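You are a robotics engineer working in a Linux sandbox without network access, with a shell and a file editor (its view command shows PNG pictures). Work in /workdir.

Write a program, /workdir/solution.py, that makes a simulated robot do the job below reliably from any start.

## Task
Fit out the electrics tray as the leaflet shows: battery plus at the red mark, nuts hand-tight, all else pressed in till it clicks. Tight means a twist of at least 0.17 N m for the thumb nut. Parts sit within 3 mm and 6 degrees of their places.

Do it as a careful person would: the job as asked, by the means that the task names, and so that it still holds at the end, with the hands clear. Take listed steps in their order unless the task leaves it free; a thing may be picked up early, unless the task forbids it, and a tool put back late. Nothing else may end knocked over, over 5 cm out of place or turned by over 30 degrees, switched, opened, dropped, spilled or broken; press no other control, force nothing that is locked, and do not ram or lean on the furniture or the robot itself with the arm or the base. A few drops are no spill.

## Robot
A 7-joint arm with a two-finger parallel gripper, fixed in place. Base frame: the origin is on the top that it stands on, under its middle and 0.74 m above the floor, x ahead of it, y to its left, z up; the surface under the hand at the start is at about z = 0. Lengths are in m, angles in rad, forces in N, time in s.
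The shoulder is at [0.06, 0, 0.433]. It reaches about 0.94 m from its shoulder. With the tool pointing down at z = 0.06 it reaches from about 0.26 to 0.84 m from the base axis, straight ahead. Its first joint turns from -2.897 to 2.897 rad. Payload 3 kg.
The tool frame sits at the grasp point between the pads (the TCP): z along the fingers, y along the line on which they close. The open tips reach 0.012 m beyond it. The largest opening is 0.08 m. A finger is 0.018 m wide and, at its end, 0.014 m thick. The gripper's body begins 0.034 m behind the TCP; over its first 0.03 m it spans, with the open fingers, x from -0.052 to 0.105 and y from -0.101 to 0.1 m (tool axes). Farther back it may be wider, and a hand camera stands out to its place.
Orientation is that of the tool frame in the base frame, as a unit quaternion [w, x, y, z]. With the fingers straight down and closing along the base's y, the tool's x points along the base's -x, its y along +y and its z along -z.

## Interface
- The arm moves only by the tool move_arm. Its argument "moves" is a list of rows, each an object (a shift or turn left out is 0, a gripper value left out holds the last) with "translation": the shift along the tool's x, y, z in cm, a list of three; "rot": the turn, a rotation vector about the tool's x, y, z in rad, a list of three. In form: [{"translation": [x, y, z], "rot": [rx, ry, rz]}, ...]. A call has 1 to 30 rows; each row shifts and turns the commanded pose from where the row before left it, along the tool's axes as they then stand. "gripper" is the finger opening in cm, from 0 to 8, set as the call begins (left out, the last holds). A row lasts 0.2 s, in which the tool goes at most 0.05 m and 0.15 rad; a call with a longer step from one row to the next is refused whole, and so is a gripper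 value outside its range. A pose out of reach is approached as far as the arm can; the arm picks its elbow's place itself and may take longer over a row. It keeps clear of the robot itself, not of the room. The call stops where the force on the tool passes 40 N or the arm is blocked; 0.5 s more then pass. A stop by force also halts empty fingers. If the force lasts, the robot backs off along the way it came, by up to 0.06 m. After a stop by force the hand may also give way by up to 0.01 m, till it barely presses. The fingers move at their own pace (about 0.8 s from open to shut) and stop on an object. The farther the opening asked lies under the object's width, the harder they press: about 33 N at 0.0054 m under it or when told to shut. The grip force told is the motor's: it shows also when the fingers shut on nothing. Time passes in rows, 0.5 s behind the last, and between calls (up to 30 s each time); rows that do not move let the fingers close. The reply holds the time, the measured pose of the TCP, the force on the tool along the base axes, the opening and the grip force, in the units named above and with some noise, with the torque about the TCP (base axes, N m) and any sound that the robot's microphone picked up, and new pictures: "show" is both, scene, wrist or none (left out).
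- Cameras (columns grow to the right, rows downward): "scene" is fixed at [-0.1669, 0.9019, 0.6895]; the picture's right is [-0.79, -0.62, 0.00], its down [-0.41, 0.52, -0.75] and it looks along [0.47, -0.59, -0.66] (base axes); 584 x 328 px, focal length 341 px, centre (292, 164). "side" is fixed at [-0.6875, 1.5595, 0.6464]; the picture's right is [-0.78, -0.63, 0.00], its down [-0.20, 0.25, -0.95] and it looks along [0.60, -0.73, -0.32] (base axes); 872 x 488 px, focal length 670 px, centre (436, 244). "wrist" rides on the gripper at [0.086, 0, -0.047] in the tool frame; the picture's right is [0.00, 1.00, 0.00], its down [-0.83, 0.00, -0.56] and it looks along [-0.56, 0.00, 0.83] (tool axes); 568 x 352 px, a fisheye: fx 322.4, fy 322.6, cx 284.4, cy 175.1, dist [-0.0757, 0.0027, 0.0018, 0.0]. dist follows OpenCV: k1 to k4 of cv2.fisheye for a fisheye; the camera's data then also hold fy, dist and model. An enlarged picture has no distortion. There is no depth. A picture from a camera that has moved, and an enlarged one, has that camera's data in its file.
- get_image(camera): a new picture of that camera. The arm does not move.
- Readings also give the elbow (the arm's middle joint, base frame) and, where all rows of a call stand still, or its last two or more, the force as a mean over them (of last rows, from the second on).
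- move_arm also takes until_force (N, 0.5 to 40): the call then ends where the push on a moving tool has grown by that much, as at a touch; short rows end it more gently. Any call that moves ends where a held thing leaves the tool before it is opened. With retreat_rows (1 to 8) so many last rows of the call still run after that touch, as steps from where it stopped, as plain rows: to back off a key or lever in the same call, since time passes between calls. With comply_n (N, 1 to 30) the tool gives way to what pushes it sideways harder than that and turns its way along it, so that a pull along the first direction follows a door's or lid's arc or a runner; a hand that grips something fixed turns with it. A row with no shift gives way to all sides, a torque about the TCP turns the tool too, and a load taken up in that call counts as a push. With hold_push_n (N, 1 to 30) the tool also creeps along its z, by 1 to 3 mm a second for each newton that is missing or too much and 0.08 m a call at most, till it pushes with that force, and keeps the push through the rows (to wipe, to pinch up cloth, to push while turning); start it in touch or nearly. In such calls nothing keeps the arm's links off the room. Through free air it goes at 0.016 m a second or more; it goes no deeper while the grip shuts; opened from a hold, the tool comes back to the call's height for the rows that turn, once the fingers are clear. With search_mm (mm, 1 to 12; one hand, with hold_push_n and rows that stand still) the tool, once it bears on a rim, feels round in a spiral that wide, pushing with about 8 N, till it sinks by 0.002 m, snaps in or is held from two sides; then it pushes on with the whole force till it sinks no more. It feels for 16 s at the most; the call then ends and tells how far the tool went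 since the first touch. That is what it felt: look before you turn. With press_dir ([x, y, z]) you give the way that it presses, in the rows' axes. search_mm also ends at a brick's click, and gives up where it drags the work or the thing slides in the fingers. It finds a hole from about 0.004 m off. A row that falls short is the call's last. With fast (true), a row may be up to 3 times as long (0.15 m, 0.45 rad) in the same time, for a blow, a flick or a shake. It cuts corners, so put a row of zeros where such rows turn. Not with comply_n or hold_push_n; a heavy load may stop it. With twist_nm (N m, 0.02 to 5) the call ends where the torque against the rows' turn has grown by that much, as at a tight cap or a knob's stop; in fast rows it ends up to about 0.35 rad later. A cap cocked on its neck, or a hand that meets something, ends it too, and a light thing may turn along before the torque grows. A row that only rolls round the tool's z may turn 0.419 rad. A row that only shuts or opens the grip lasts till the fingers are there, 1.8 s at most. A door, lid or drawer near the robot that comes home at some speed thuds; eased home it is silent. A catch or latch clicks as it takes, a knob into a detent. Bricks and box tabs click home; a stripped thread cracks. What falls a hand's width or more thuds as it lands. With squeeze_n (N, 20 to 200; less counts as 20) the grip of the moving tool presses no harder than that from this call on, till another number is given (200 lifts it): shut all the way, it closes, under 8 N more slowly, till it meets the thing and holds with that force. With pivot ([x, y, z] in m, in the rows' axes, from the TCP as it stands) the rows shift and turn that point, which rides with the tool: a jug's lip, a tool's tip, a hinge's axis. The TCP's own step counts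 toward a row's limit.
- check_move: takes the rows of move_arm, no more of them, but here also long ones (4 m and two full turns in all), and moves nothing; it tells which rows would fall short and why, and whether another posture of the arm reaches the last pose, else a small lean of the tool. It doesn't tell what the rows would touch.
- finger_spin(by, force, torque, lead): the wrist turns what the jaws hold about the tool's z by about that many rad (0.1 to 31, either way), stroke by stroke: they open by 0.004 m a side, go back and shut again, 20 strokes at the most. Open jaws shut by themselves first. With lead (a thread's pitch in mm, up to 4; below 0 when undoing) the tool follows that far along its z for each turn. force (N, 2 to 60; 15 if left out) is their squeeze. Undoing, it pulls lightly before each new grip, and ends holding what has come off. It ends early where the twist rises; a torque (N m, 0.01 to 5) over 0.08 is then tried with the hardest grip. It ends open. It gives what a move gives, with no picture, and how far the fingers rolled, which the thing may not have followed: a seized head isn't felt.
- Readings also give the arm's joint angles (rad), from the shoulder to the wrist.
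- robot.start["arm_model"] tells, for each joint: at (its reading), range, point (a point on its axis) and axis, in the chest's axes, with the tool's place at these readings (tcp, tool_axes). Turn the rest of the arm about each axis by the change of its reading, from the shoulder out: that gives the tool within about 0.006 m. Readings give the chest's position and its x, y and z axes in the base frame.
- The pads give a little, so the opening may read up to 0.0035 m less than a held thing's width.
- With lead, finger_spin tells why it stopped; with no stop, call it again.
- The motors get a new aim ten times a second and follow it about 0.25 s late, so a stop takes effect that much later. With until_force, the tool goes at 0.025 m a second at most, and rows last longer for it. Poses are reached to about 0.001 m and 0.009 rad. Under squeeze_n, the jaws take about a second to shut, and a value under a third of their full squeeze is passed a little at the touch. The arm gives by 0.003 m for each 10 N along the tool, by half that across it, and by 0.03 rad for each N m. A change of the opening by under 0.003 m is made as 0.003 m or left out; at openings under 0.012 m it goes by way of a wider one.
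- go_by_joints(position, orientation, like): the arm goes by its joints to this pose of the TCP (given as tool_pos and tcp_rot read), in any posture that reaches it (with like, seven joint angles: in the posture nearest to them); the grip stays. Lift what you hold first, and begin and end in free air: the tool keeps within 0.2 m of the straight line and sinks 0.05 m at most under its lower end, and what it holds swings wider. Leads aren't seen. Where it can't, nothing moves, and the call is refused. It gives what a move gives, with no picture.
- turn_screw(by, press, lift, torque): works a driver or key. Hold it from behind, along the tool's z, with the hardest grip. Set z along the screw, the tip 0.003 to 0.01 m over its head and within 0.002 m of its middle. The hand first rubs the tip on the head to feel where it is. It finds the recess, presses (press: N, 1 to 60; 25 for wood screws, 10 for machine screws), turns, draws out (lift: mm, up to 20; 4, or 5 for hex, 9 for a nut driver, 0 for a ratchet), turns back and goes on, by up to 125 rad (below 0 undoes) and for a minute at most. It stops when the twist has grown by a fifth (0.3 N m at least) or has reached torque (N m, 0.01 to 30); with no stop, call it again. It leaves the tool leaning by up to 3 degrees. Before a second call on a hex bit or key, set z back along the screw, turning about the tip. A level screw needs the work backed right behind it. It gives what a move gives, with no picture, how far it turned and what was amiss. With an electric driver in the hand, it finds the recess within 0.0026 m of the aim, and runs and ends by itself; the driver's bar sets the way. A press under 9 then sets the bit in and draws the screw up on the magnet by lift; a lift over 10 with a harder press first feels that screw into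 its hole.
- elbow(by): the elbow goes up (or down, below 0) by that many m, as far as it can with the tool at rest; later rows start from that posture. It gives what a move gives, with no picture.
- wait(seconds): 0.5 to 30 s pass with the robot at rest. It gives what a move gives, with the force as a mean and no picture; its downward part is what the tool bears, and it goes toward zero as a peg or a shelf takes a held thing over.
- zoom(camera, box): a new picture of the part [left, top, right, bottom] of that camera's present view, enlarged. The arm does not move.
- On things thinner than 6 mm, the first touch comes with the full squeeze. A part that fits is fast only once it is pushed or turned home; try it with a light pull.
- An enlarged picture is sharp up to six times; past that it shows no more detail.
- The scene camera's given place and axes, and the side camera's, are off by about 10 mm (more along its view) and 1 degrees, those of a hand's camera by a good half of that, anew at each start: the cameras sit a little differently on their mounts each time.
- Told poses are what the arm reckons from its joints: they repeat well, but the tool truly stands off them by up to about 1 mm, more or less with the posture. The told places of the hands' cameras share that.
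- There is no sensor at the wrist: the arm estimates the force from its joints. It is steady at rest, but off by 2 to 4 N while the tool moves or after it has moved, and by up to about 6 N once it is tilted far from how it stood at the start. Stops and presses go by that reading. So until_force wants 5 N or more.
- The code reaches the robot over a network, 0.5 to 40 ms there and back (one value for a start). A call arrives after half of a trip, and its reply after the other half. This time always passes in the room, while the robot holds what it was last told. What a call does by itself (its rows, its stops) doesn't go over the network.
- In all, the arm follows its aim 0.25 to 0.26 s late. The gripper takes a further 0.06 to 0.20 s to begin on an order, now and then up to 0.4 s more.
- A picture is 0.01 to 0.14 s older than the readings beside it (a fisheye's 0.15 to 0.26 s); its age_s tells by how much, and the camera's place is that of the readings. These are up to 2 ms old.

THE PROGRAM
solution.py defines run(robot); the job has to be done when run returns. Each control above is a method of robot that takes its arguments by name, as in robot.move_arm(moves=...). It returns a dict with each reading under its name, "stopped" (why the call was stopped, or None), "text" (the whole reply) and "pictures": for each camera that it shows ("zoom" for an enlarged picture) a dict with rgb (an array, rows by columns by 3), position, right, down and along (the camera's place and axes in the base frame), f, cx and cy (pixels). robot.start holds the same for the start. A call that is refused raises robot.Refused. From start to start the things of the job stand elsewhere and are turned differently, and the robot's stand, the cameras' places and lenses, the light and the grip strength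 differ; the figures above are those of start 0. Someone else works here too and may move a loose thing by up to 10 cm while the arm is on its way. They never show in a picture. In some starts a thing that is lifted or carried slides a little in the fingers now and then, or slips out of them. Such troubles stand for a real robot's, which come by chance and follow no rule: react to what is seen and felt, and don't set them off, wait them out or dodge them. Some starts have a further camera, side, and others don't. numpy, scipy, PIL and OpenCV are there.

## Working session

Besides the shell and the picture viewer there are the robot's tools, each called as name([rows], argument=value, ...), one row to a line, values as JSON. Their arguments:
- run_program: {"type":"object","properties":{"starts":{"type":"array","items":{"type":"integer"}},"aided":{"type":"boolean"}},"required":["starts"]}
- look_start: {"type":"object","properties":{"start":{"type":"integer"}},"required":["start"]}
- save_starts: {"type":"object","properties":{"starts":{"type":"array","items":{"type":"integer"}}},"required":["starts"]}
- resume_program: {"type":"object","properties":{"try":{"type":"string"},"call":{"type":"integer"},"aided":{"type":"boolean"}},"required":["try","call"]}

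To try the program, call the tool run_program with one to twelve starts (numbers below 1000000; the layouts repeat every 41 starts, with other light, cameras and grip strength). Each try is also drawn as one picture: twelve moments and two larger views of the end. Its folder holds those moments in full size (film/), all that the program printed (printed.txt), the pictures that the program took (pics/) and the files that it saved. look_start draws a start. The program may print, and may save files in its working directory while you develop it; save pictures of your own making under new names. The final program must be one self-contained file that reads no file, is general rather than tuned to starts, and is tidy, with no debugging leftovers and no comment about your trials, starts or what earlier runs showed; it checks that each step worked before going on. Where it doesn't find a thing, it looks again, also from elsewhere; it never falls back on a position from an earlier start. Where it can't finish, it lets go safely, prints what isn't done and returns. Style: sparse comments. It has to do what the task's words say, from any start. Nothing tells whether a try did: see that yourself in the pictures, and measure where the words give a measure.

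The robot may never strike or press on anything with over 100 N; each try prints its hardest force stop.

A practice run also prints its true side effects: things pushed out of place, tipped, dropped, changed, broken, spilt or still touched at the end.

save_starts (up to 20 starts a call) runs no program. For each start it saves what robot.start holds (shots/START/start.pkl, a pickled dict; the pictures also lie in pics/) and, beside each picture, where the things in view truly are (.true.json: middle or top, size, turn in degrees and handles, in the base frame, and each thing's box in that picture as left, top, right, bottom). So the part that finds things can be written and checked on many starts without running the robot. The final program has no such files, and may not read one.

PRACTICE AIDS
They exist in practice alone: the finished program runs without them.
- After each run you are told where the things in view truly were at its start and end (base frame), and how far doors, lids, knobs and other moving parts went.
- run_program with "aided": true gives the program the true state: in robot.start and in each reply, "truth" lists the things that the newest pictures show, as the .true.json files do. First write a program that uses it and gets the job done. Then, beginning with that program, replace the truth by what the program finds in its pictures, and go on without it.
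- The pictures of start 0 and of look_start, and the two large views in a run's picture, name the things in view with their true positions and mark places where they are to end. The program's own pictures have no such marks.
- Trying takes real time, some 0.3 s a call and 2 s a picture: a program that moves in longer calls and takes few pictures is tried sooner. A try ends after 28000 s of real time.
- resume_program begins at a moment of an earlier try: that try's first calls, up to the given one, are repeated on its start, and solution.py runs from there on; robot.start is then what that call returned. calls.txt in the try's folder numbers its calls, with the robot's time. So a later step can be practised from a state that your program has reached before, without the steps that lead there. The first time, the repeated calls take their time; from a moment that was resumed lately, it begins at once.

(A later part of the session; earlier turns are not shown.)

```bash
cd /workdir; cat src/10_geometry.py src/20_arm.py
```

```text
"""Fits out the electrics tray.

Lengths are in mm. Places are in the board's frame: its origin is on the table
under the middle of the tray, X runs to the right and Y towards the leaflet.
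A part's origin is the middle of its foot, with z up as it is fitted.
"""
import itertools

import cv2
import numpy as np
from scipy.sparse.csgraph import dijkstra
from scipy.spatial.transform import Rotation

PI = np.pi
EYE = np.eye(3)
UP = EYE[2]
DOWN = np.diag([-1.0, 1.0, -1.0])
CORNERS = np.array(list(itertools.product((-1.0, 1.0), repeat=3)))


class Trouble(Exception):
    pass


# ---------------------------------------------------------------- geometry

def rot(axis, angle):
    angle = np.asarray(angle, float)
    R = np.zeros(angle.shape + (3, 3))
    i, j = (axis + 1) % 3, (axis + 2) % 3
    R[..., axis, axis] = 1
    R[..., i, i] = R[..., j, j] = np.cos(angle)
    R[..., j, i] = np.sin(angle)
    R[..., i, j] = -np.sin(angle)
    return R


def spin(vector):
    return Rotation.from_rotvec(vector).as_matrix()


def spin_of(R):
    return Rotation.from_matrix(R).as_rotvec()


def pose(p=(0, 0, 0), R=EYE):
    p, R = np.asarray(p, float), np.asarray(R, float)
    T = np.zeros(np.broadcast_shapes(p.shape[:-1], R.shape[:-2]) + (4, 4))
    T[..., :3, :3], T[..., :3, 3], T[..., 3, 3] = R, p, 1
    return T


def inv(T):
    R = np.swapaxes(T[..., :3, :3], -1, -2)
    return pose(-(R @ T[..., :3, 3:])[..., 0], R)


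def carry(T, points):
    return np.asarray(points, float) @ np.swapaxes(T[..., :3, :3], -1, -2) + T[..., None, :3, 3]


def shifted(T, by):
    return pose(T[..., :3, 3] + by, T[..., :3, :3])


def norm(v):
    return np.sqrt((np.asarray(v) ** 2).sum(-1))


def unit(v):
    return v / np.maximum(norm(v), 1e-9)[..., None]


def angle_between(a, b):
    return np.arccos(np.clip((a * b).sum(-1), -1, 1))


def around(n):
    return np.arange(n) * 2 * PI / n


class Boxes:
    """Oriented boxes: poses T and half sizes h."""

    def __init__(self, T=(), h=()):
        self.T = np.reshape(T, (-1, 4, 4))
        self.h = np.reshape(h, (-1, 3))

    @staticmethod
    def span(x, y, z):
        lo, hi = np.transpose([x, y, z])
        return Boxes(pose((lo + hi) / 2), abs(hi - lo) / 2)

    @staticmethod
    def block(w, d, z, x=0, y=0):
        return Boxes.span((x - w / 2, x + w / 2), (y - d / 2, y + d / 2), z)

    @staticmethod
    def drum(d, z, x=0, y=0):
        T = pose((x, y, np.mean(z)), rot(2, around(8)[:4]))
        return Boxes(T, [(d / 2, d / 4.83, (z[1] - z[0]) / 2)] * 4)

    def __add__(self, other):
        return Boxes(np.r_[self.T, other.T], np.r_[self.h, other.h])

    def at(self, T):
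        return Boxes(T @ self.T, self.h)

    def corners(self):
        return carry(self.T, CORNERS * self.h[:, None]).reshape(-1, 3)

    def local(self, points):
        R, c = self.T[:, :3, :3], self.T[:, :3, 3]
        flat = np.reshape(points, (-1, 3)) @ R.transpose(1, 0, 2).reshape(3, -1)
        return flat.reshape(np.shape(points)[:-1] + c.shape) - np.einsum('nij,ni->nj', R, c)

    def distance(self, points):
        return norm(np.maximum(abs(self.local(points)) - self.h, 0))

    def near(self, point, reach):
        keep = self.distance(point) < reach
        return Boxes(self.T[keep], self.h[keep])

    def hide(self, points, eye, shrink=0.25):
        """Whether the sight line from each point to the eye passes through a box."""
        a = self.local(points)
        d = self.local(eye) - a
        d = np.where(abs(d) < 1e-9, 1e-9, d)
        h = np.maximum(self.h - shrink, 0.05)
        lo, hi = (-h - a) / d, (h - a) / d
        enter, leave = np.minimum(lo, hi).max(-1), np.maximum(lo, hi).min(-1)
        return ((enter < leave) & (leave > 0) & (enter < 1)).any(-1)


def separation(Ta, ha, Tb, hb):
    """The widest gap between pairs of boxes over their separating axes."""
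    At = Ta[:, :3, :3].transpose(0, 2, 1)
    R = At @ Tb[:, :3, :3]
    t = (At @ (Tb[:, :3, 3:] - Ta[:, :3, 3:]))[..., 0]
    A = abs(R)
    gap = np.maximum((abs(t) - ha - (A * hb[:, None]).sum(2)).max(1),
                     (abs((R * t[..., None]).sum(1)) - hb - (A * ha[..., None]).sum(1)).max(1))
    for i, j in itertools.product(range(3), repeat=2):
        a, b, c, d = (i + 1) % 3, (i + 2) % 3, (j + 1) % 3, (j + 2) % 3
        length = np.sqrt(np.maximum(1 - R[:, i, j] ** 2, 1e-12))
        g = (abs(t[:, b] * R[:, a, j] - t[:, a] * R[:, b, j])
             - ha[:, a] * A[:, b, j] - ha[:, b] * A[:, a, j] - hb[:, c] * A[:, i, d] - hb[:, d] * A[:, i, c])
        gap = np.where(length > 0.03, np.maximum(gap, g / length), gap)
    return gap


def clearance(movers, poses, obstacles, cap=12.0):
    """Gap of each moving box to the obstacles at each pose, up to cap."""
    poses = np.reshape(poses, (-1, 4, 4))
    gaps = np.full((len(poses), len(movers.h)), float(cap))
    if not gaps.size or not len(obstacles.h):
        return gaps
    for first in range(0, len(poses), 500):
        T = poses[first:first + 500, None] @ movers.T
        for m, h in enumerate(movers.h):
            centres = T[:, m, :3, 3]
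            middle = centres.mean(0)
            close = obstacles.near(middle, norm(centres - middle).max() + norm(h) + cap)
            if not len(close.h):
                continue
            k, n = np.nonzero(close.distance(centres) < norm(h) + cap)
            if len(k):
                gap = separation(T[k, m], np.tile(h, (len(k), 1)), close.T[n], close.h[n])
                np.minimum.at(gaps[:, m], first + k, gap)
    return gaps


# ---------------------------------------------------------------- the arm

TIP = 12.0
HAND = (Boxes.span((-21, 21), (-102, 102), (-70, -35))
        + Boxes.span((-31, 31), (-102, 102), (-118, -70))
        + Boxes.span((-46, 46), (-46, 46), (-165, -112))
        + Boxes.span((-54.5, -20), (-22, 22), (-87, -48.7))
        + Boxes(pose((92.5, 0, -69), rot(1, -0.598)), (13.5, 16, 12.8))
        + Boxes(pose((55, 0, -90), rot(1, -0.45)), (36, 14, 11)))


def fingers(shut, opening):
    """The room that the fingers take up between two openings; the tips come first."""
    a, b = shut / 2, opening / 2
    boxes = Boxes()
    for x, inner, outer, z in ((9, 0, 14, (-9, TIP)), (10, 2, 21, (-20, -9)), (10.5, 4, 27, (-36, -20))):
        for side in (-1, 1):
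            boxes += Boxes.span((-x, x), (side * (a + inner), side * (b + outer)), z)
    return boxes


def tool(yaw, tilt=0.0):
    """Fingers down; a positive tilt lifts the camera."""
    return rot(2, yaw) @ rot(1, tilt) @ DOWN


class Joints:
    UPPER = np.array([82.5, 0, 316])
    FORE = np.array([-82.5, 0, 384])
    WRIST = np.array([-88.0, 0, 207])

    def __init__(self, start):
        self.lo, self.hi = np.transpose(start['arm_model']['range'])
        self.shoulder = np.array(start['chest position']) * 1000 + (60, 0, 0)

    def chain(self, q):
        q = np.moveaxis(np.asarray(q, float), -1, 0)
        R3 = rot(2, q[0]) @ rot(1, q[1]) @ rot(2, q[2])
        R4 = R3 @ rot(1, q[3])
        R6 = R4 @ rot(2, q[4]) @ rot(1, q[5])
        elbow = self.shoulder + R3 @ self.UPPER
        wrist = elbow + R4 @ self.FORE
        return elbow, wrist, R4, R6, pose(wrist + R6 @ self.WRIST, R6 @ rot(2, q[6]))

    def forward(self, q):
        return self.chain(q)[-1]

    def balls(self, q):
        """Spheres round the forearm and the wrist."""
        elbow, wrist, R4, R6, _ = self.chain(q)
        centres = [elbow] + [wrist - R4[..., 2] * d for d in (300, 220, 150, 80)]
        centres += [wrist + R6 @ v for v in ((0, -45, 0), (0, 45, 0), (-88, 0, 0), (-88, 0, -35))]
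        return np.stack(centres, -2), np.array([85, 70, 68, 78, 88, 60, 60, 55, 50])

    def postures(self, T):
        """All joint settings that reach T, sampled along the last joint."""
        q7 = np.linspace(self.lo[6], self.hi[6], 360)
        R6 = T[:3, :3] @ rot(2, -q7)
        v = T[:3, 3] - R6 @ self.WRIST - self.shoulder
        a, b = norm(self.UPPER), norm(self.FORE)
        with np.errstate(invalid='ignore'):
            q4 = np.arccos(((v * v).sum(1) - a * a - b * b) / (2 * a * b))
            q4 += np.arccos(self.UPPER @ self.FORE / a / b)
            w = rot(1, -q4) @ self.UPPER + self.FORE
            v6 = np.einsum('nji,nj->ni', R6, v)
            q5 = np.arcsin(-v6[:, 1] / w[:, 0])
        q5 = np.stack([q5, np.sign(q5) * PI - q5])
        q6 = (np.arctan2(w[:, 0] * np.cos(q5), w[:, 2]) - np.arctan2(v6[:, 0], v6[:, 2]) + 2) % (2 * PI) - 2
        R3 = R6 @ rot(1, -q6) @ rot(2, -q5) @ rot(1, -q4)
        k = np.array([1, -1])[:, None, None]
        q = np.stack(np.broadcast_arrays(
            np.arctan2(k * R3[..., 1, 2], k * R3[..., 0, 2]), k * np.arccos(np.clip(R3[..., 2, 2], -1, 1)),
            np.arctan2(k * R3[..., 2, 1], -k * R3[..., 2, 0]), q4, q5, q6, q7), -1).reshape(-1, 7)
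        return q[self.slack(q) > 0.04]

    def slack(self, q):
        return np.minimum(q - self.lo, self.hi - q).min(-1)

    def strain(self, q):
        tight = np.maximum(0.25 - np.minimum(q - self.lo, self.hi - q), 0)
        return (0.3 * q[..., 2] ** 2 + (np.sin(q[..., 1]) * np.sin(q[..., 2])) ** 2 + 0.06 * q[..., 4] ** 2
                + 20 * (tight ** 2).sum(-1) + 4 * np.maximum(0.8 - q[..., 3], 0))

    def follow(self, q, T):
        """The posture that the arm slides into from q on a short straight way to T."""
        q = np.array(q, float)
        for _ in range(25):
            F = self.forward(q + np.r_[np.zeros((1, 7)), 1e-4 * np.eye(7)])
            F = np.r_[F, T[None]]
            d = np.c_[(F[1:, :3, 3] - F[0, :3, 3]) / 300, spin_of(F[1:, :3, :3] @ F[0, :3, :3].T)]
            J, error = d[:7].T / 1e-4, d[7]
            if norm(error) < 3e-4:
                return q
            step = J.T @ np.linalg.solve(J @ J.T + 1e-4 * np.eye(6), error)
            q += step * min(1, 0.2 / abs(step).max())
        return None


class Arm:
    """The robot's controls, with poses in the board's frame."""

    def __init__(self, robot):
        self.robot = robot
        self.joints = Joints(robot.start)
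        self.base = np.eye(4)
        self.sounds = []
        self.read(robot.start)
        self.aim = self.told

    def read(self, reply):
        w, x, y, z = reply['tcp_rot']
        self.told = pose(np.array(reply['tool_pos']) * 1000, Rotation.from_quat([x, y, z, w]).as_matrix())
        self.q = np.array(reply['joint angles'])
        self.width = reply['grip_width'] * 1000
        self.effort = np.array(reply['ft_force'])
        self.text = reply['text']
        self.stopped = bool(reply['stopped'])
        self.sounds += [line[6:] for line in self.text.split('\n') if line.startswith('heard:')]

    @property
    def T(self):
        return self.base @ self.told

    @property
    def goal(self):
        return self.base @ self.aim

    @property
    def force(self):
        return self.base[:3, :3] @ self.effort

    def rows(self, T, step, turn=0.14):
        move = inv(self.goal) @ T
        twist = spin_of(move[:3, :3])
        n = int(max(1, np.ceil(norm(move[:3, 3]) / step), np.ceil(norm(twist) / turn)))
        return [{'translation': (spin(-twist * i / n) @ move[:3, 3] / n / 10).tolist(),
                 'rot': (twist / n).tolist()} for i in range(n)]

    def reaches(self, T):
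        return 'fall short' not in self.robot.check_move(moves=self.rows(T, 20)[:30])['text']

    def line(self, T, step=40.0, **options):
        """Moves straight to T and tells whether it got there without a stop."""
        rows = self.rows(T, step)
        for first in range(0, len(rows), 30):
            self.read(self.robot.move_arm(moves=rows[first:first + 30], **options))
            if self.stopped or 'commanded pose' in self.text or 'fell short' in self.text:
                self.aim = self.told
                return False
        self.aim = inv(self.base) @ T
        if 'hold_push_n' in options or norm(self.aim[:3, 3] - self.told[:3, 3]) > 14:
            self.aim = self.told
            return False
        return True

    def nudge(self, by, step=40.0, **options):
        return self.line(shifted(self.goal, by), step, **options)

    def grip(self, opening):
        self.read(self.robot.move_arm(moves=[{}], gripper=float(np.clip(opening, 0, 80)) / 10))

    def rest(self, seconds=0.5):
        self.read(self.robot.wait(seconds=seconds))

    def swing(self, q, T=None, depth=0):
        """Goes by the joints; a refused way is taken in halves."""
        target = self.joints.forward(q) if T is None else inv(self.base) @ T
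        x, y, z, w = Rotation.from_matrix(target[:3, :3]).as_quat().tolist()
        try:
            self.read(self.robot.go_by_joints(position=(target[:3, 3] / 1000).tolist(), orientation=[w, x, y, z],
                                              like=np.asarray(q).tolist()))
        except self.robot.Refused as refusal:
            if depth > 2:
                raise Trouble('the arm found no way: %s' % refusal)
            self.swing((self.q + q) / 2, None, depth + 1)
            return self.swing(q, T, depth + 1)
        self.aim = target
        if self.stopped or norm(target[:3, 3] - self.told[:3, 3]) > 6:
            self.aim = self.told
            raise Trouble('the arm was stopped on its way')
```

```bash
cd /workdir; cat src/30_seeing.py src/40_bench.py
```

```text
# ---------------------------------------------------------------- seeing

class Shape:
    """Sample points on the edges and faces of boxes and turned solids.

    Toned samples have the thing's own colour, the others its accent. A face counts as an edge of area / girth.
    Marks, such as lettering, tell poses apart but are too fine to fit a pose to."""
    CREASE, SMOOTH, FLAT, MARK, FACE = range(5)

    def __init__(self, step, girth=0):
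        self.step, self.girth = step, girth
        self.solids = Boxes()
        self.p, self.t, self.n1, self.n2, self.out = (np.zeros((0, 3)) for _ in range(5))
        self.kind, self.toned, self.weight, self.fillet = (np.zeros(0) for _ in range(4))

    def add(self, p, **columns):
        self.p = np.r_[self.p, p]
        for name, value in columns.items():
            old = getattr(self, name)
            setattr(self, name, np.r_[old, np.broadcast_to(value, (len(p),) + old.shape[1:])])

    def edge(self, a, b, n1, n2, out, kind, toned, weight=1.0, fillet=0.0):
        length = norm(b - a)
        n = max(1, int(round(length / self.step)))
        self.add(a + np.outer((np.arange(n) + 0.5) / n, b - a), t=unit(b - a), n1=n1, n2=n2, out=out,
                 kind=kind, toned=toned, weight=weight * length / n, fillet=fillet)

    def face(self, points, normals, area, toned):
        if self.girth:
            self.add(points, t=UP, n1=normals, n2=normals, out=normals, kind=self.FACE, toned=toned,
                     weight=area / self.girth / len(points), fillet=0)

    def spaced(self, length):
        n = max(1, int(length / self.step / 1.3))
        return ((np.arange(n) + 0.5) / n - 0.5) * length

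    def box(self, w, d, z, x=0, y=0, toned=True, weight=1.0, fillet=0.0, faces=True):
        box = Boxes.block(w, d, z, x, y)
        c, h = box.T[0, :3, 3], box.h[0] - fillet
        for k, s1, s2 in itertools.product(range(3), (-1, 1), (-1, 1)):
            n1, n2 = s1 * EYE[(k + 1) % 3], s2 * EYE[(k + 2) % 3]
            if h[k] > 0.8:
                middle, half = c + (n1 + n2) * h, EYE[k] * h
                self.edge(middle - half, middle + half, n1, n2, unit(n1 + n2), self.CREASE, toned, weight, fillet)
        for k, side in itertools.product(range(3), (-1, 1)):
            a, b = 2 * box.h[0, [(k + 1) % 3, (k + 2) % 3]]
            if faces and min(a, b) > 3:
                points = np.roll(grid([side * box.h[0, k]], self.spaced(a), self.spaced(b)), k, 1)
                self.face(c + points, side * EYE[k], a * b * weight, toned)
        self.solids += Boxes(box.T, box.h - 1.1 * fillet)
        return self

    def patch(self, w, h, centre, across=EYE[0], normal=UP, toned=True):
        u, v, c = np.array(across, float), np.cross(normal, across), np.array(centre, float)
        for out, far, side in ((u, w, v * h), (-u, w, v * h), (v, h, u * w), (-v, h, u * w)):
            self.edge(c + (out * far - side) / 2, c + (out * far + side) / 2, normal, normal, out, self.FLAT, toned)
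        return self

    def strokes(self, a, b, along, normal, count, weight):
        self.add(np.linspace(a, b, count), t=along, n1=normal, n2=normal, out=np.cross(along, normal),
                 kind=self.MARK, toned=False, weight=2 * weight / count, fillet=0)
        return self

    def circle(self, r, z, x, y, n1, n2, kind, toned, weight=1.0):
        a = around(max(12, int(2 * PI * r / self.step)))
        radial = np.c_[np.cos(a), np.sin(a), 0 * a]
        n1, n2 = (radial * n[0] + UP * n[1] for n in (n1, n2))
        self.add(radial * r + (x, y, z), t=np.cross(UP, radial), n1=n1, n2=n2,
                 out=radial if kind == self.FLAT else unit(n1 + n2), kind=kind, toned=toned,
                 weight=weight * 2 * PI * r / len(a), fillet=0)

    def ring(self, d, z, x=0, y=0, facing=1, toned=False, weight=1.0):
        self.circle(d / 2, z, x, y, (0, facing), (0, facing), self.FLAT, toned, weight)
        return self

    def turned(self, profile, x=0, y=0, toned=True):
        """A solid of revolution; the profile lists (diameter, z) from the foot up."""
        rz = np.array(profile, float) / (2, 1)
        normals = [(0, -1)] + [unit(np.array([v[1], -v[0]])) for v in np.diff(rz, axis=0)] + [(0, 1)]
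        for i, (r, z) in enumerate(rz):
            self.circle(r, z, x, y, normals[i], normals[i + 1], self.CREASE, toned)
        for (r, z0), (r1, z1) in zip(rz, rz[1:]):
            if r == r1:
                self.solids += Boxes.drum(1.84 * r, (z0, z1), x, y)
                for a in around(32):
                    n, n1, n2 = rot(2, a + np.array([0, -PI / 32, PI / 32]))[:, :, 0]
                    self.edge(n * r + (x, y, z0), n * r + (x, y, z1), n1, n2, n, self.SMOOTH, toned)
                radial = rot(2, around(10))[:, :, 0]
                for z in self.spaced(z1 - z0) + (z0 + z1) / 2:
                    self.face(radial * r + (x, y, z), radial, 2 * PI * r * (z1 - z0) / len(self.spaced(z1 - z0)), toned)
        for (r, z), facing in ((rz[0], -UP), (rz[-1], UP)):
            self.face(rot(2, around(6))[:, :, 0] * 0.7 * r + (x, y, z), facing, PI * r * r, toned)
        return self

    def seen_from(self, eye):
        """Which samples show from the eye (or from each of several), and which lie on the outline."""
        sight = eye[..., None, :] - self.p
        a, b = (sight * self.n1).sum(-1) > 0, (sight * self.n2).sum(-1) > 0
        shown = np.where(self.kind == self.SMOOTH, a != b, a | b)
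        index = np.nonzero(shown)
        eyes = np.broadcast_to(eye[..., None, :], sight.shape)[index]
        shown[index] = ~self.solids.hide(self.p[index[-1]], eyes)
        return shown, (a != b) | (self.kind == self.FLAT)


def sample(image, uv):
    uv = uv.astype(np.float32)
    flat = uv.reshape(len(uv), -1, 2)
    return cv2.remap(image, flat, None, cv2.INTER_LINEAR, borderMode=cv2.BORDER_REPLICATE).reshape(
        uv.shape[:-1] + image.shape[2:])


class View:
    """Enlarged wrist pictures from one place, joined into one pinhole picture."""

    def __init__(self, pictures, told, opening):
        first = pictures[0]
        self.told, self.opening = told, opening
        axes = Rotation.from_matrix(np.transpose([first['right'], first['down'], first['along']])).as_matrix()
        self.mount = pose(np.array(first['position']) * 1000, axes)
        self.f = min(p['f'] for p in pictures)
        frames = np.array([(np.array([[0, 0], p['rgb'].shape[1::-1]]) - (p['cx'], p['cy'])) / p['f']
                           for p in pictures]) * self.f
        corner = frames[:, 0].min(0)
        size = tuple(int(v) for v in np.round(frames[:, 1].max(0) - corner))
        self.c = -corner - 0.5
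        total, weight = np.zeros(size[::-1] + (3,), np.float32), np.zeros(size[::-1], np.float32)
        for p, frame in zip(pictures, frames):
            k = self.f / p['f']
            M = np.c_[np.eye(2) * k, frame[0] - corner + 0.5 * k - 0.5]
            ramps = [np.minimum(np.arange(n) + 1, n - np.arange(n)) for n in p['rgb'].shape[:2]]
            w = cv2.warpAffine(np.outer(*ramps).astype(np.float32), M, size)
            total += cv2.warpAffine(p['rgb'], M, size, borderMode=cv2.BORDER_REPLICATE) * w[..., None]
            weight += w
        self.valid = (weight > 0).astype(np.uint8)
        self.rgb = (total / np.maximum(weight, 1e-6)[..., None] + 0.5).astype(np.uint8)
        self.T = self.mount
        self.blockers = Boxes()
        self.gains = np.ones(3, np.float32)

    @property
    def eye(self):
        return self.T[:3, 3]

    def pixel(self, points):
        """Pixels of points that are given in the camera's frame."""
        return points[..., :2] / np.maximum(points[..., 2:], 1) * self.f + self.c

    def project(self, points):
        return self.pixel(carry(inv(self.T), points))

    def holds(self, uv):
        size = np.array(self.valid.shape[::-1])
        i = np.clip(uv, 0, size - 1).astype(int)
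        return ((uv > 2) & (uv < size - 3)).all(-1) & (self.valid[i[..., 1], i[..., 0]] > 0)

    def on_level(self, uv, z):
        rays = np.c_[(np.reshape(uv, (-1, 2)) - self.c) / self.f, np.ones(np.size(uv) // 2)] @ self.T[:3, :3].T
        return self.eye + rays * ((z - self.eye[2]) / rays[:, 2])[:, None]

    def middle(self):
        return self.on_level(np.array(self.rgb.shape[1::-1]) / 2, 20)[0]

    def plan(self, xs, ys, z):
        """The picture laid flat on the level z, and where it is valid."""
        X, Y = np.meshgrid(xs, ys)
        uv = self.project(np.stack([X, Y, np.broadcast_to(z, X.shape)], -1))
        return sample(self.rgb, uv), self.holds(uv)


HUES = {'red': [(1, 0.55, -0.24)],
        'orange': [(1.6, -0.15, -0.55), (-1, -0.55, 0.3)],
        'yellow': [(-1.5, -1, -0.3), (1, 0, 0.15), (-3, 0, 0.55)],
        'brass': [(-0.6, -1.3, -0.5), (-2, 0, 0.75), (2, 0, 0)],
        'green': [(-0.8, -0.5, -0.25), (-1, 0, -0.08)],
        'blue': [(-0.6, 0.7, -0.22)]}


def tone(rgb, colour):
    """Above zero where a white-balanced picture has the colour."""
    if colour == 'bright':
        return np.log(rgb.max(-1) + 14)
    level = np.log(rgb + (16 if colour in HUES else 4))
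    u, v = level[..., 0] - level[..., 1], level[..., 2] - level[..., 1]
    if colour in HUES:
        return np.clip(np.min([a * u + b * v + c for a, b, c in HUES[colour]], 0), -0.35, 0.6)
    grey = np.maximum(1.6 * (0.14 - np.hypot(u, v)), -0.45)
    return grey if colour == 'grey' else np.maximum(grey, 0.6 * np.minimum(3.5 - level[..., 0], 0.5))


def belief(tones):
    return np.clip(0.5 + tones * 5, 0, 1)


class Patch:
    """The piece of a view round one thing, at a fixed number of mm to a pixel."""
    BINS = 8

    def __init__(self, view, centre, radius, colour, grain=0.3, blockers=Boxes(), accent='grey'):
        self.view = view
        self.blockers = view.blockers + blockers
        middle = carry(inv(view.T), [centre])[0]
        scale = middle[2] / view.f / grain
        scale = scale if scale < 0.9 else 1.0
        half = radius * view.f * norm(middle) / middle[2] ** 2
        size = view.rgb.shape[1::-1]
        lo = np.clip(view.pixel(middle) - half, 0, np.subtract(size, 40)).astype(int)
        hi = np.maximum(np.clip(view.pixel(middle) + half, 0, size).astype(int), lo + 40)
        rgb = view.rgb[lo[1]:hi[1], lo[0]:hi[0]] * view.gains
        rgb = cv2.GaussianBlur(cv2.resize(rgb, None, fx=scale, fy=scale, interpolation=cv2.INTER_AREA), (0, 0), 0.7)
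        self.f, self.c = view.f * scale, (view.c + 0.5 - lo) * scale - 0.5
        self.grain = middle[2] / self.f
        self.image = np.dstack([np.log(rgb + 14), tone(rgb, colour)]).astype(np.float32)
        self.beliefs = belief(np.dstack([tone(rgb, accent), self.image[..., 3]])).astype(np.float32)
        self.maps = {}

    def pixel(self, points):
        return points[..., :2] / np.maximum(points[..., 2:], 1) * self.f + self.c

    def outline(self, shape, M, index, rim):
        """Camera-frame points, outward picture normals and weights of samples; M takes the shape to the camera."""
        R = np.swapaxes(M[..., :3, :3], -1, -2)
        p, t, out = shape.p[index] @ R + M[..., None, :3, 3], shape.t[index] @ R, shape.out[index] @ R
        across = np.cross(t, unit(p))
        n = unit(across) * np.where((across * out).sum(-1) < 0, -1, 1)[..., None]
        lit = 0.35 + 0.65 * np.maximum(out @ self.view.T[2, :3], 0)
        weight = np.where(shape.kind[index] == shape.FACE, abs((out * unit(p)).sum(-1)) * lit,
                          norm(across) * np.where(rim & (shape.toned[index] > 0), 1, 0.5))
        p = p + np.where(rim[..., None], n, out) * shape.fillet[index][:, None]
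        return p, unit(n[..., :2]), weight * shape.weight[index]

    def showing(self, shape, M, faces):
        shown, rim = shape.seen_from(inv(M)[:3, 3])
        index = np.nonzero(shown & ((shape.kind == shape.FACE) == faces))[0]
        p, n, weight = self.outline(shape, M, index, rim[index])
        uv = self.pixel(p)
        keep = ((uv > 1) & (uv < np.array(self.image.shape[1::-1]) - 2)).all(-1) & self.view.holds(self.view.pixel(p))
        if len(self.blockers.h) and len(p):
            keep &= ~self.blockers.hide(carry(self.view.T, p), self.view.eye, 0.4)
        return index[keep], p[keep], n[keep], weight[keep], rim[index][keep]

    def marks(self, shape, M, reach):
        """For each edge sample that shows, the nearest good edge along its normal."""
        index, p, n, weight, rim = self.showing(shape, M, False)
        if len(index) < 2:
            return None
        span = max(1, int(round(reach / self.grain)))
        s = np.arange(-span - 2, span + 3)
        line = self.pixel(p)[:, None] + n[:, None] * s[:, None]
        along = n[:, None, ::-1] * (1, -1)
        profile = sum(sample(self.image, line + along * k) for k in (-1.5, 0, 1.5)) / 3
        slope = (profile[:, 2:] - profile[:, :-2]) / 2
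        plain, toned = norm(slope[..., :3]), -slope[..., 3]
        signed = (rim & (shape.toned[index] > 0))[:, None]
        strength = np.where(signed, np.maximum(0.4 * plain + toned, 0), plain)
        left, mid, right = strength[:, :-2], strength[:, 1:-1], strength[:, 2:]
        quality = mid ** 2 / (mid ** 2 + 0.03 ** 2) * ((mid >= left) & (mid >= right))
        best = (quality * np.sqrt(mid / mid.max(1, keepdims=True).clip(1e-6))
                * np.exp(-0.7 * (s[2:-2] / span) ** 2)).argmax(1)
        a, b, c, quality = (v[np.arange(len(p)), best] for v in (left, mid, right, quality))
        offset = s[2:-2][best] + np.clip(0.5 * (c - a) / np.maximum(2 * b - a - c, 1e-6), -0.5, 0.5)
        return dict(p=carry(inv(M), p), n=n, at=(self.pixel(p) * n).sum(1) + offset, mm=p[:, 2] / self.f,
                    offset=offset, quality=quality, weight=weight, firm=shape.kind[index] != shape.MARK, index=index)

    def evidence(self, slack):
        """Maps of edges by direction, plain and by the fall of the tone, spread over slack mm; then of colours."""
        if slack not in self.maps:
            gx, gy = (cv2.Sobel(self.image, -1, *d, scale=0.125) for d in ((1, 0), (0, 1)))
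            energy = (gx[..., :3] ** 2 + gy[..., :3] ** 2).sum(2)
            fall = gx[..., 3] ** 2 + gy[..., 3] ** 2
            plain, toned = [], []
            for a in around(2 * self.BINS):
                d = gx * np.float32(np.cos(a)) + gy * np.float32(np.sin(a))
                if a < PI - 0.01:
                    e = (d[..., :3] ** 2).sum(2)
                    plain.append((e / (energy + 1e-6)) ** 4 * e / (e + 0.04 ** 2))
                e = np.maximum(-d[..., 3], 0) ** 2
                toned.append((e / (fall + 1e-6)) ** 4 * e / (e + 0.06 ** 2))
            r = max(1, int(round(slack / self.grain * 0.6)))
            disc = cv2.getStructuringElement(cv2.MORPH_ELLIPSE, (2 * r + 1, 2 * r + 1))
            maps = np.array([cv2.GaussianBlur(cv2.dilate(cv2.GaussianBlur(m, (0, 0), 0.8), disc), (0, 0), 0.6 * r)
                             for m in plain + toned])
            plain, toned = maps[:self.BINS], maps[self.BINS:]
            plain = np.tile(plain - 0.5 * plain.mean(0), (2, 1, 1))
            colours = cv2.GaussianBlur(self.beliefs, (0, 0), 0.6 * r).transpose(2, 0, 1)
            maps = np.r_[plain - 0.15, 0.5 * plain + 0.8 * toned - 0.4 * toned.mean(0) - 0.2, 0.8 * colours - 0.35]
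            rows, columns = np.indices(maps.shape[1:])
            maps[:, ~self.view.holds((np.dstack([columns, rows]) - self.c) * self.view.f / self.f + self.view.c)] = 0
            maps[:, [0, -1]] = maps[:, :, [0, -1]] = 0
            self.maps[slack] = maps
        return self.maps[slack]

    def sweep(self, shape, poses, shifts, slack):
        """The evidence for every pose at every shift."""
        maps = self.evidence(slack)
        _, rows, columns = maps.shape
        M = inv(self.view.T) @ poses
        shown, rim = shape.seen_from(inv(M)[:, :3, 3])
        p, n, weight = self.outline(shape, M, slice(None), rim)
        toned = shape.toned > 0
        layer = np.round(np.arctan2(n[..., 1], n[..., 0]) * self.BINS / PI).astype(int) % (2 * self.BINS)
        layer = np.where(shape.kind == shape.FACE, 4 * self.BINS + toned, layer + 2 * self.BINS * (rim & toned))
        owner = np.nonzero(shown)[0]
        x, y, z = np.ascontiguousarray(p[shown].T, np.float32)
        layer, weight = (layer[shown] * rows * columns).astype(np.int32), weight[shown].astype(np.float32)
        scores = np.zeros((len(poses), len(shifts)))
        for j, (dx, dy, dz) in enumerate((shifts @ self.view.T[:3, :3]).astype(np.float32)):
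            k = np.float32(self.f) / (z + dz)
            u = np.clip((x + dx) * k + np.float32(self.c[0] + 0.5), 0, columns - 1).astype(np.int32)
            v = np.clip((y + dy) * k + np.float32(self.c[1] + 0.5), 0, rows - 1).astype(np.int32)
            scores[:, j] = np.bincount(owner, maps.take(layer + v * columns + u) * weight, len(poses))
        return scores


def align(shape, patches, place, spread, reaches, x=None):
    """Adjusts the numbers x, each expected within its spread, till the shape's edges meet the pictures'.

    place(x) gives the shape's pose in each patch's camera frame."""
    spread = np.array(spread, float)
    x = np.zeros(len(spread)) if x is None else np.array(x, float)
    for reach in reaches:
        found = [(i, patch, patch.marks(shape, M, reach)) for i, (patch, M) in enumerate(zip(patches, place(x)))]
        found = [item for item in found if item[2]]
        if not found:
            break

        def misses(x):
            M = place(x)
            return np.concatenate([((patch.pixel(carry(M[i], m['p'])) * m['n']).sum(1) - m['at']) * m['mm']
                                   for i, patch, m in found])

        trust = np.concatenate([m['quality'] * m['weight'] * m['firm'] for _, _, m in found]) / 8
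        r = misses(x)
        J = np.transpose([(misses(x + d) - r) * 1e3 for d in np.diag(spread * 1e-3)])
        step = np.zeros(len(x))
        for sigma in np.maximum(reach * np.array([1, 0.5, 0.35, 0.25]), 0.12):
            w = trust / sigma ** 2 / (1 + ((r + J @ step) / sigma) ** 2) ** 1.5
            step = np.linalg.solve(J.T * w @ J + np.eye(len(x)), -(J.T * w @ r) - x / spread)
        x = x + step * spread
    return x


def moved(T, x, centre=np.zeros(3)):
    """T shifted by x[:3] and turned by x[3:] about one of its own points."""
    R = spin(x[3:6]) @ T[:3, :3]
    return pose(T[:3, 3] + x[:3] + (T[:3, :3] - R) @ centre, R)


def fit(shape, patches, T, spread, reaches, centre=np.zeros(3)):
    cameras = inv(np.array([patch.view.T for patch in patches]))
    return moved(T, align(shape, patches, lambda x: cameras @ moved(T, x, centre), spread, reaches), centre)


def support(shape, patches, T):
    """How much of the shape the pictures confirm at this pose, and how much of it should show."""
    good = due = 0.0
    for patch in patches:
        M = inv(patch.view.T) @ T
        m = patch.marks(shape, M, 0.9)
        if m:
            good += (m['weight'] * m['quality'] / (1 + (m['offset'] * m['mm'] / 0.6) ** 4)).sum()
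            due += m['weight'].sum()
        index, p, _, weight, _ = patch.showing(shape, M, True)
        if len(index):
            beliefs = sample(patch.beliefs, patch.pixel(p)[:, None])[:, 0]
            good += weight @ np.where(shape.toned[index], beliefs[:, 1], beliefs[:, 0])
            due += weight.sum()
    return good, due


def grid(*axes):
    return np.array(list(itertools.product(*axes)), float)


def steps(reach, step):
    return np.arange(-round(reach / step), round(reach / step) + 1) * step


# ---------------------------------------------------------------- the bench

BOARD_TOP, PLATE_TOP = 9.0, 25.0
FUSE_SOCKETS = [(-108 + 20 * i, -48, 12.1, 26.1, 35) for i in range(6)]
SOCKETS = FUSE_SOCKETS + [(-100, 4, 37.2, 31.2, 40.6), (-35, 4, 37.2, 31.2, 40.6),
                          (95, -40, 29.1, 29.1, 37), (95, 58, 37.1, 21.1, 37)]
ROUND_SOCKET = (30, 4, 36, 40.5)
STUDS = [(-115, 67), (25, 67)]
STUD_TOP = 131.0
LABELS = [(x, -77, 16.5, 12.6) for x, *_ in FUSE_SOCKETS] + [(-120, 42, 22.4, 22.4)]
HOLDERS = ([(180 + 31 * i, -10, 13.8, 28, 18.2) for i in range(6)]
           + [(190, 50, 39.8, 33.8, 22.7), (255, 50, 39.8, 33.8, 22.7), (205, 115, 39.8, 23.8, 17), (300, 115, 32, 32, 17)])
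ROUND_HOLDER = (320, 50, 38, 22.7)
RESTS = [(x, 40, 5.7, 30, 15.5) for x in (-310, -220)]
RAIL = (0, 156, 719.5, 7.7, 19.4)


def walls(x, y, w, d, top, foot, thick=3.0):
    boxes = Boxes()
    for s in (-0.5, 0.5):
        boxes += Boxes.block(thick, d, (foot, top), x + s * (w - thick), y)
        boxes += Boxes.block(w, thick, (foot, top), x, y + s * (d - thick))
    return boxes


def round_wall(x, y, d, top, foot):
    R = rot(2, around(12))
    return Boxes(pose(R[:, :, 0] * (d / 2 - 1.5) + (x, y, (top + foot) / 2), R), [(1.5, d / 7.5, (top - foot) / 2)] * 12)


GROUND = (Boxes.span((-570, 600), (-355, 445), (-40, 0))
          + Boxes.span((-360, 360), (-110, 160), (-5, BOARD_TOP))
          + Boxes.block(290, 200, (0, 18)) + Boxes.block(280, 190, (0, PLATE_TOP)))
FITTINGS = sum([walls(*s, PLATE_TOP) for s in SOCKETS] + [walls(*h, BOARD_TOP) for h in HOLDERS]
               + [Boxes.block(6, 6, (PLATE_TOP, STUD_TOP), *s) for s in STUDS]
               + [Boxes.block(6, 30, (PLATE_TOP, 33), -58 + s, -48) for s in (-61, 61)]
               + [Boxes.block(w, d, (0, top), x, y) for x, y, w, d, top in RESTS + [RAIL]],
               walls(-45, 58, 122, 47, 49, PLATE_TOP)
               + round_wall(*ROUND_SOCKET, PLATE_TOP) + round_wall(*ROUND_HOLDER, BOARD_TOP))
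SOLID = GROUND + FITTINGS
ROOM = (Boxes(pose((0, 333.5, 119), rot(0, -0.524)), (213, 30, 156))
        + Boxes.span((-900, 900), (440, 600), (0, 1500)) + Boxes.span((600, 1100), (-360, 440), (0, 130)))
STAND = (Boxes.span((-260, 144), (-131, 216), (66, 98)) + Boxes.drum(190, (98, 250), 40, 0)
         + Boxes.drum(170, (250, 520), 60, 0) + Boxes.block(90, 90, (66, 1200), -170, 170))


def tray_shape(step):
    shape = Shape(step)
    for x, y, w, d, top in SOCKETS:
        shape.box(w, d, (PLATE_TOP, top), x, y)
    x, y, d, top = ROUND_SOCKET
    shape.turned([(d, PLATE_TOP), (d, top)], x, y)
    for x, y, w, d in LABELS:
        shape.patch(w, d, (x, y, PLATE_TOP))
    return shape


def bench_shape():
    shape = tray_shape(6).box(719.5, 269.3, (0, BOARD_TOP), 0, 25.2, toned=False)
    for x, y, w, d, top in HOLDERS[:-1] + RESTS + [RAIL, (0, 0, 289.7, 199.7, 17.9)]:
        shape.box(w, d, (BOARD_TOP, top), x, y, toned=False)
    return shape


TRAY, ROUGH_TRAY, BENCH = tray_shape(4), tray_shape(9), bench_shape()
TRAY_MIDDLE = np.array([-10, -10, 30.0])
TRAY_CORNERS = np.array(list(itertools.product((-140, 130), (-95, 80), [30.0])))


def white_balance(views):
    bare = np.r_[grid(range(20, 66, 4), range(-85, -35, 4), [PLATE_TOP]), grid(range(60, 130, 4), range(-10, 20, 4), [PLATE_TOP])]
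    grey = np.median([np.median(sample(view.rgb, view.project(bare)[:, None])[:, 0], 0) for view in views], 0)
    return (grey[1] / grey).astype(np.float32)


def tray_candidates(view, count=2):
    """Likely poses of the tray in a view from high above, best first."""
    grain = 4.0
    centre = view.middle()
    xs, ys = centre[0] + steps(700, grain), centre[1] + steps(700, grain)
    rgb, valid = view.plan(xs, ys, 30)
    image = tone(rgb.astype(np.float32), 'bright')
    image[~valid] = np.median(image[valid])
    image = cv2.GaussianBlur(image, (0, 0), 1.0)
    model = np.ones((440, 440), np.float32)
    model[120:320, 75:365] = 0
    x, y, d, _ = ROUND_SOCKET
    cv2.circle(model, (220 + x, 220 + y), 17, 1.6, 3)
    for level, thickness, marks in ((1.6, 3, SOCKETS), (1.3, -1, LABELS)):
        for x, y, w, d, *_ in marks:
            a, b = (np.round(220 + np.array([x, y]) + s * np.array([w - 2, d - 2]) / 2).astype(int) for s in (-1, 1))
            cv2.rectangle(model, tuple(a.tolist()), tuple(b.tolist()), level, thickness)
    model = cv2.GaussianBlur(model, (0, 0), grain)
    X, Y = np.meshgrid(*[steps(184, grain)] * 2)
    found = []
    for yaw in around(120):
        uv = np.stack([X, Y], -1) @ rot(2, yaw)[:2, :2]
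        mask = (abs(uv) < (157, 110)).all(-1)
        template = sample(model, uv + 220)
        template = ((template - template[mask].mean()) * mask).astype(np.float32)
        mask = mask.astype(np.float32)
        total, squares = (cv2.matchTemplate(v, mask, cv2.TM_CCORR) for v in (image, image ** 2))
        spread = np.sqrt(np.maximum(squares - total ** 2 / mask.sum(), 0.03 * mask.sum()))
        score = cv2.matchTemplate(image, template, cv2.TM_CCORR) / spread / np.linalg.norm(template)
        i, j = np.unravel_index(score.argmax(), score.shape)
        found.append((score[i, j], pose((xs[j + len(X) // 2], ys[i + len(X) // 2], 0), rot(2, yaw))))
    best = []
    for score, T in sorted(found, key=lambda item: -item[0]):
        if all(abs(T - other)[:3, :3].max() > 0.3 for _, other in best):
            best.append((score, T))
    return [T for _, T in best[:count]]


def tray_in(view, T, reach=21, blockers=Boxes()):
    """The tray's pose near T in one view, and the share of its edges that the picture confirms."""
    centre = carry(T, [TRAY_MIDDLE])[0]
    patch = Patch(view, centre, 170, 'bright', 0.5, blockers)
    sight = unit(centre - view.eye)
    for slack, far, turn in ((3, reach, 0.06), (1.5, 3, 0.015)):
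        poses = np.array([moved(T, np.r_[sight * depth, 0, 0, yaw], TRAY_MIDDLE)
                          for yaw in steps(turn, slack / 150) for depth in steps(far * 0.8, 2 * slack)])
        shifts = grid(steps(far, slack), steps(far, slack), [0])
        scores = patch.sweep(ROUGH_TRAY, poses, shifts, slack)
        i, j = np.unravel_index(scores.argmax(), scores.shape)
        T = shifted(poses[i], shifts[j])
    T = fit(TRAY, [patch], T, [8, 8, 8, 0.02, 0.02, 0.02], (2.5, 1.5, 1, 0.6), TRAY_MIDDLE)
    good, due = support(TRAY, [patch], T)
    return T, good / max(due, 300)
```

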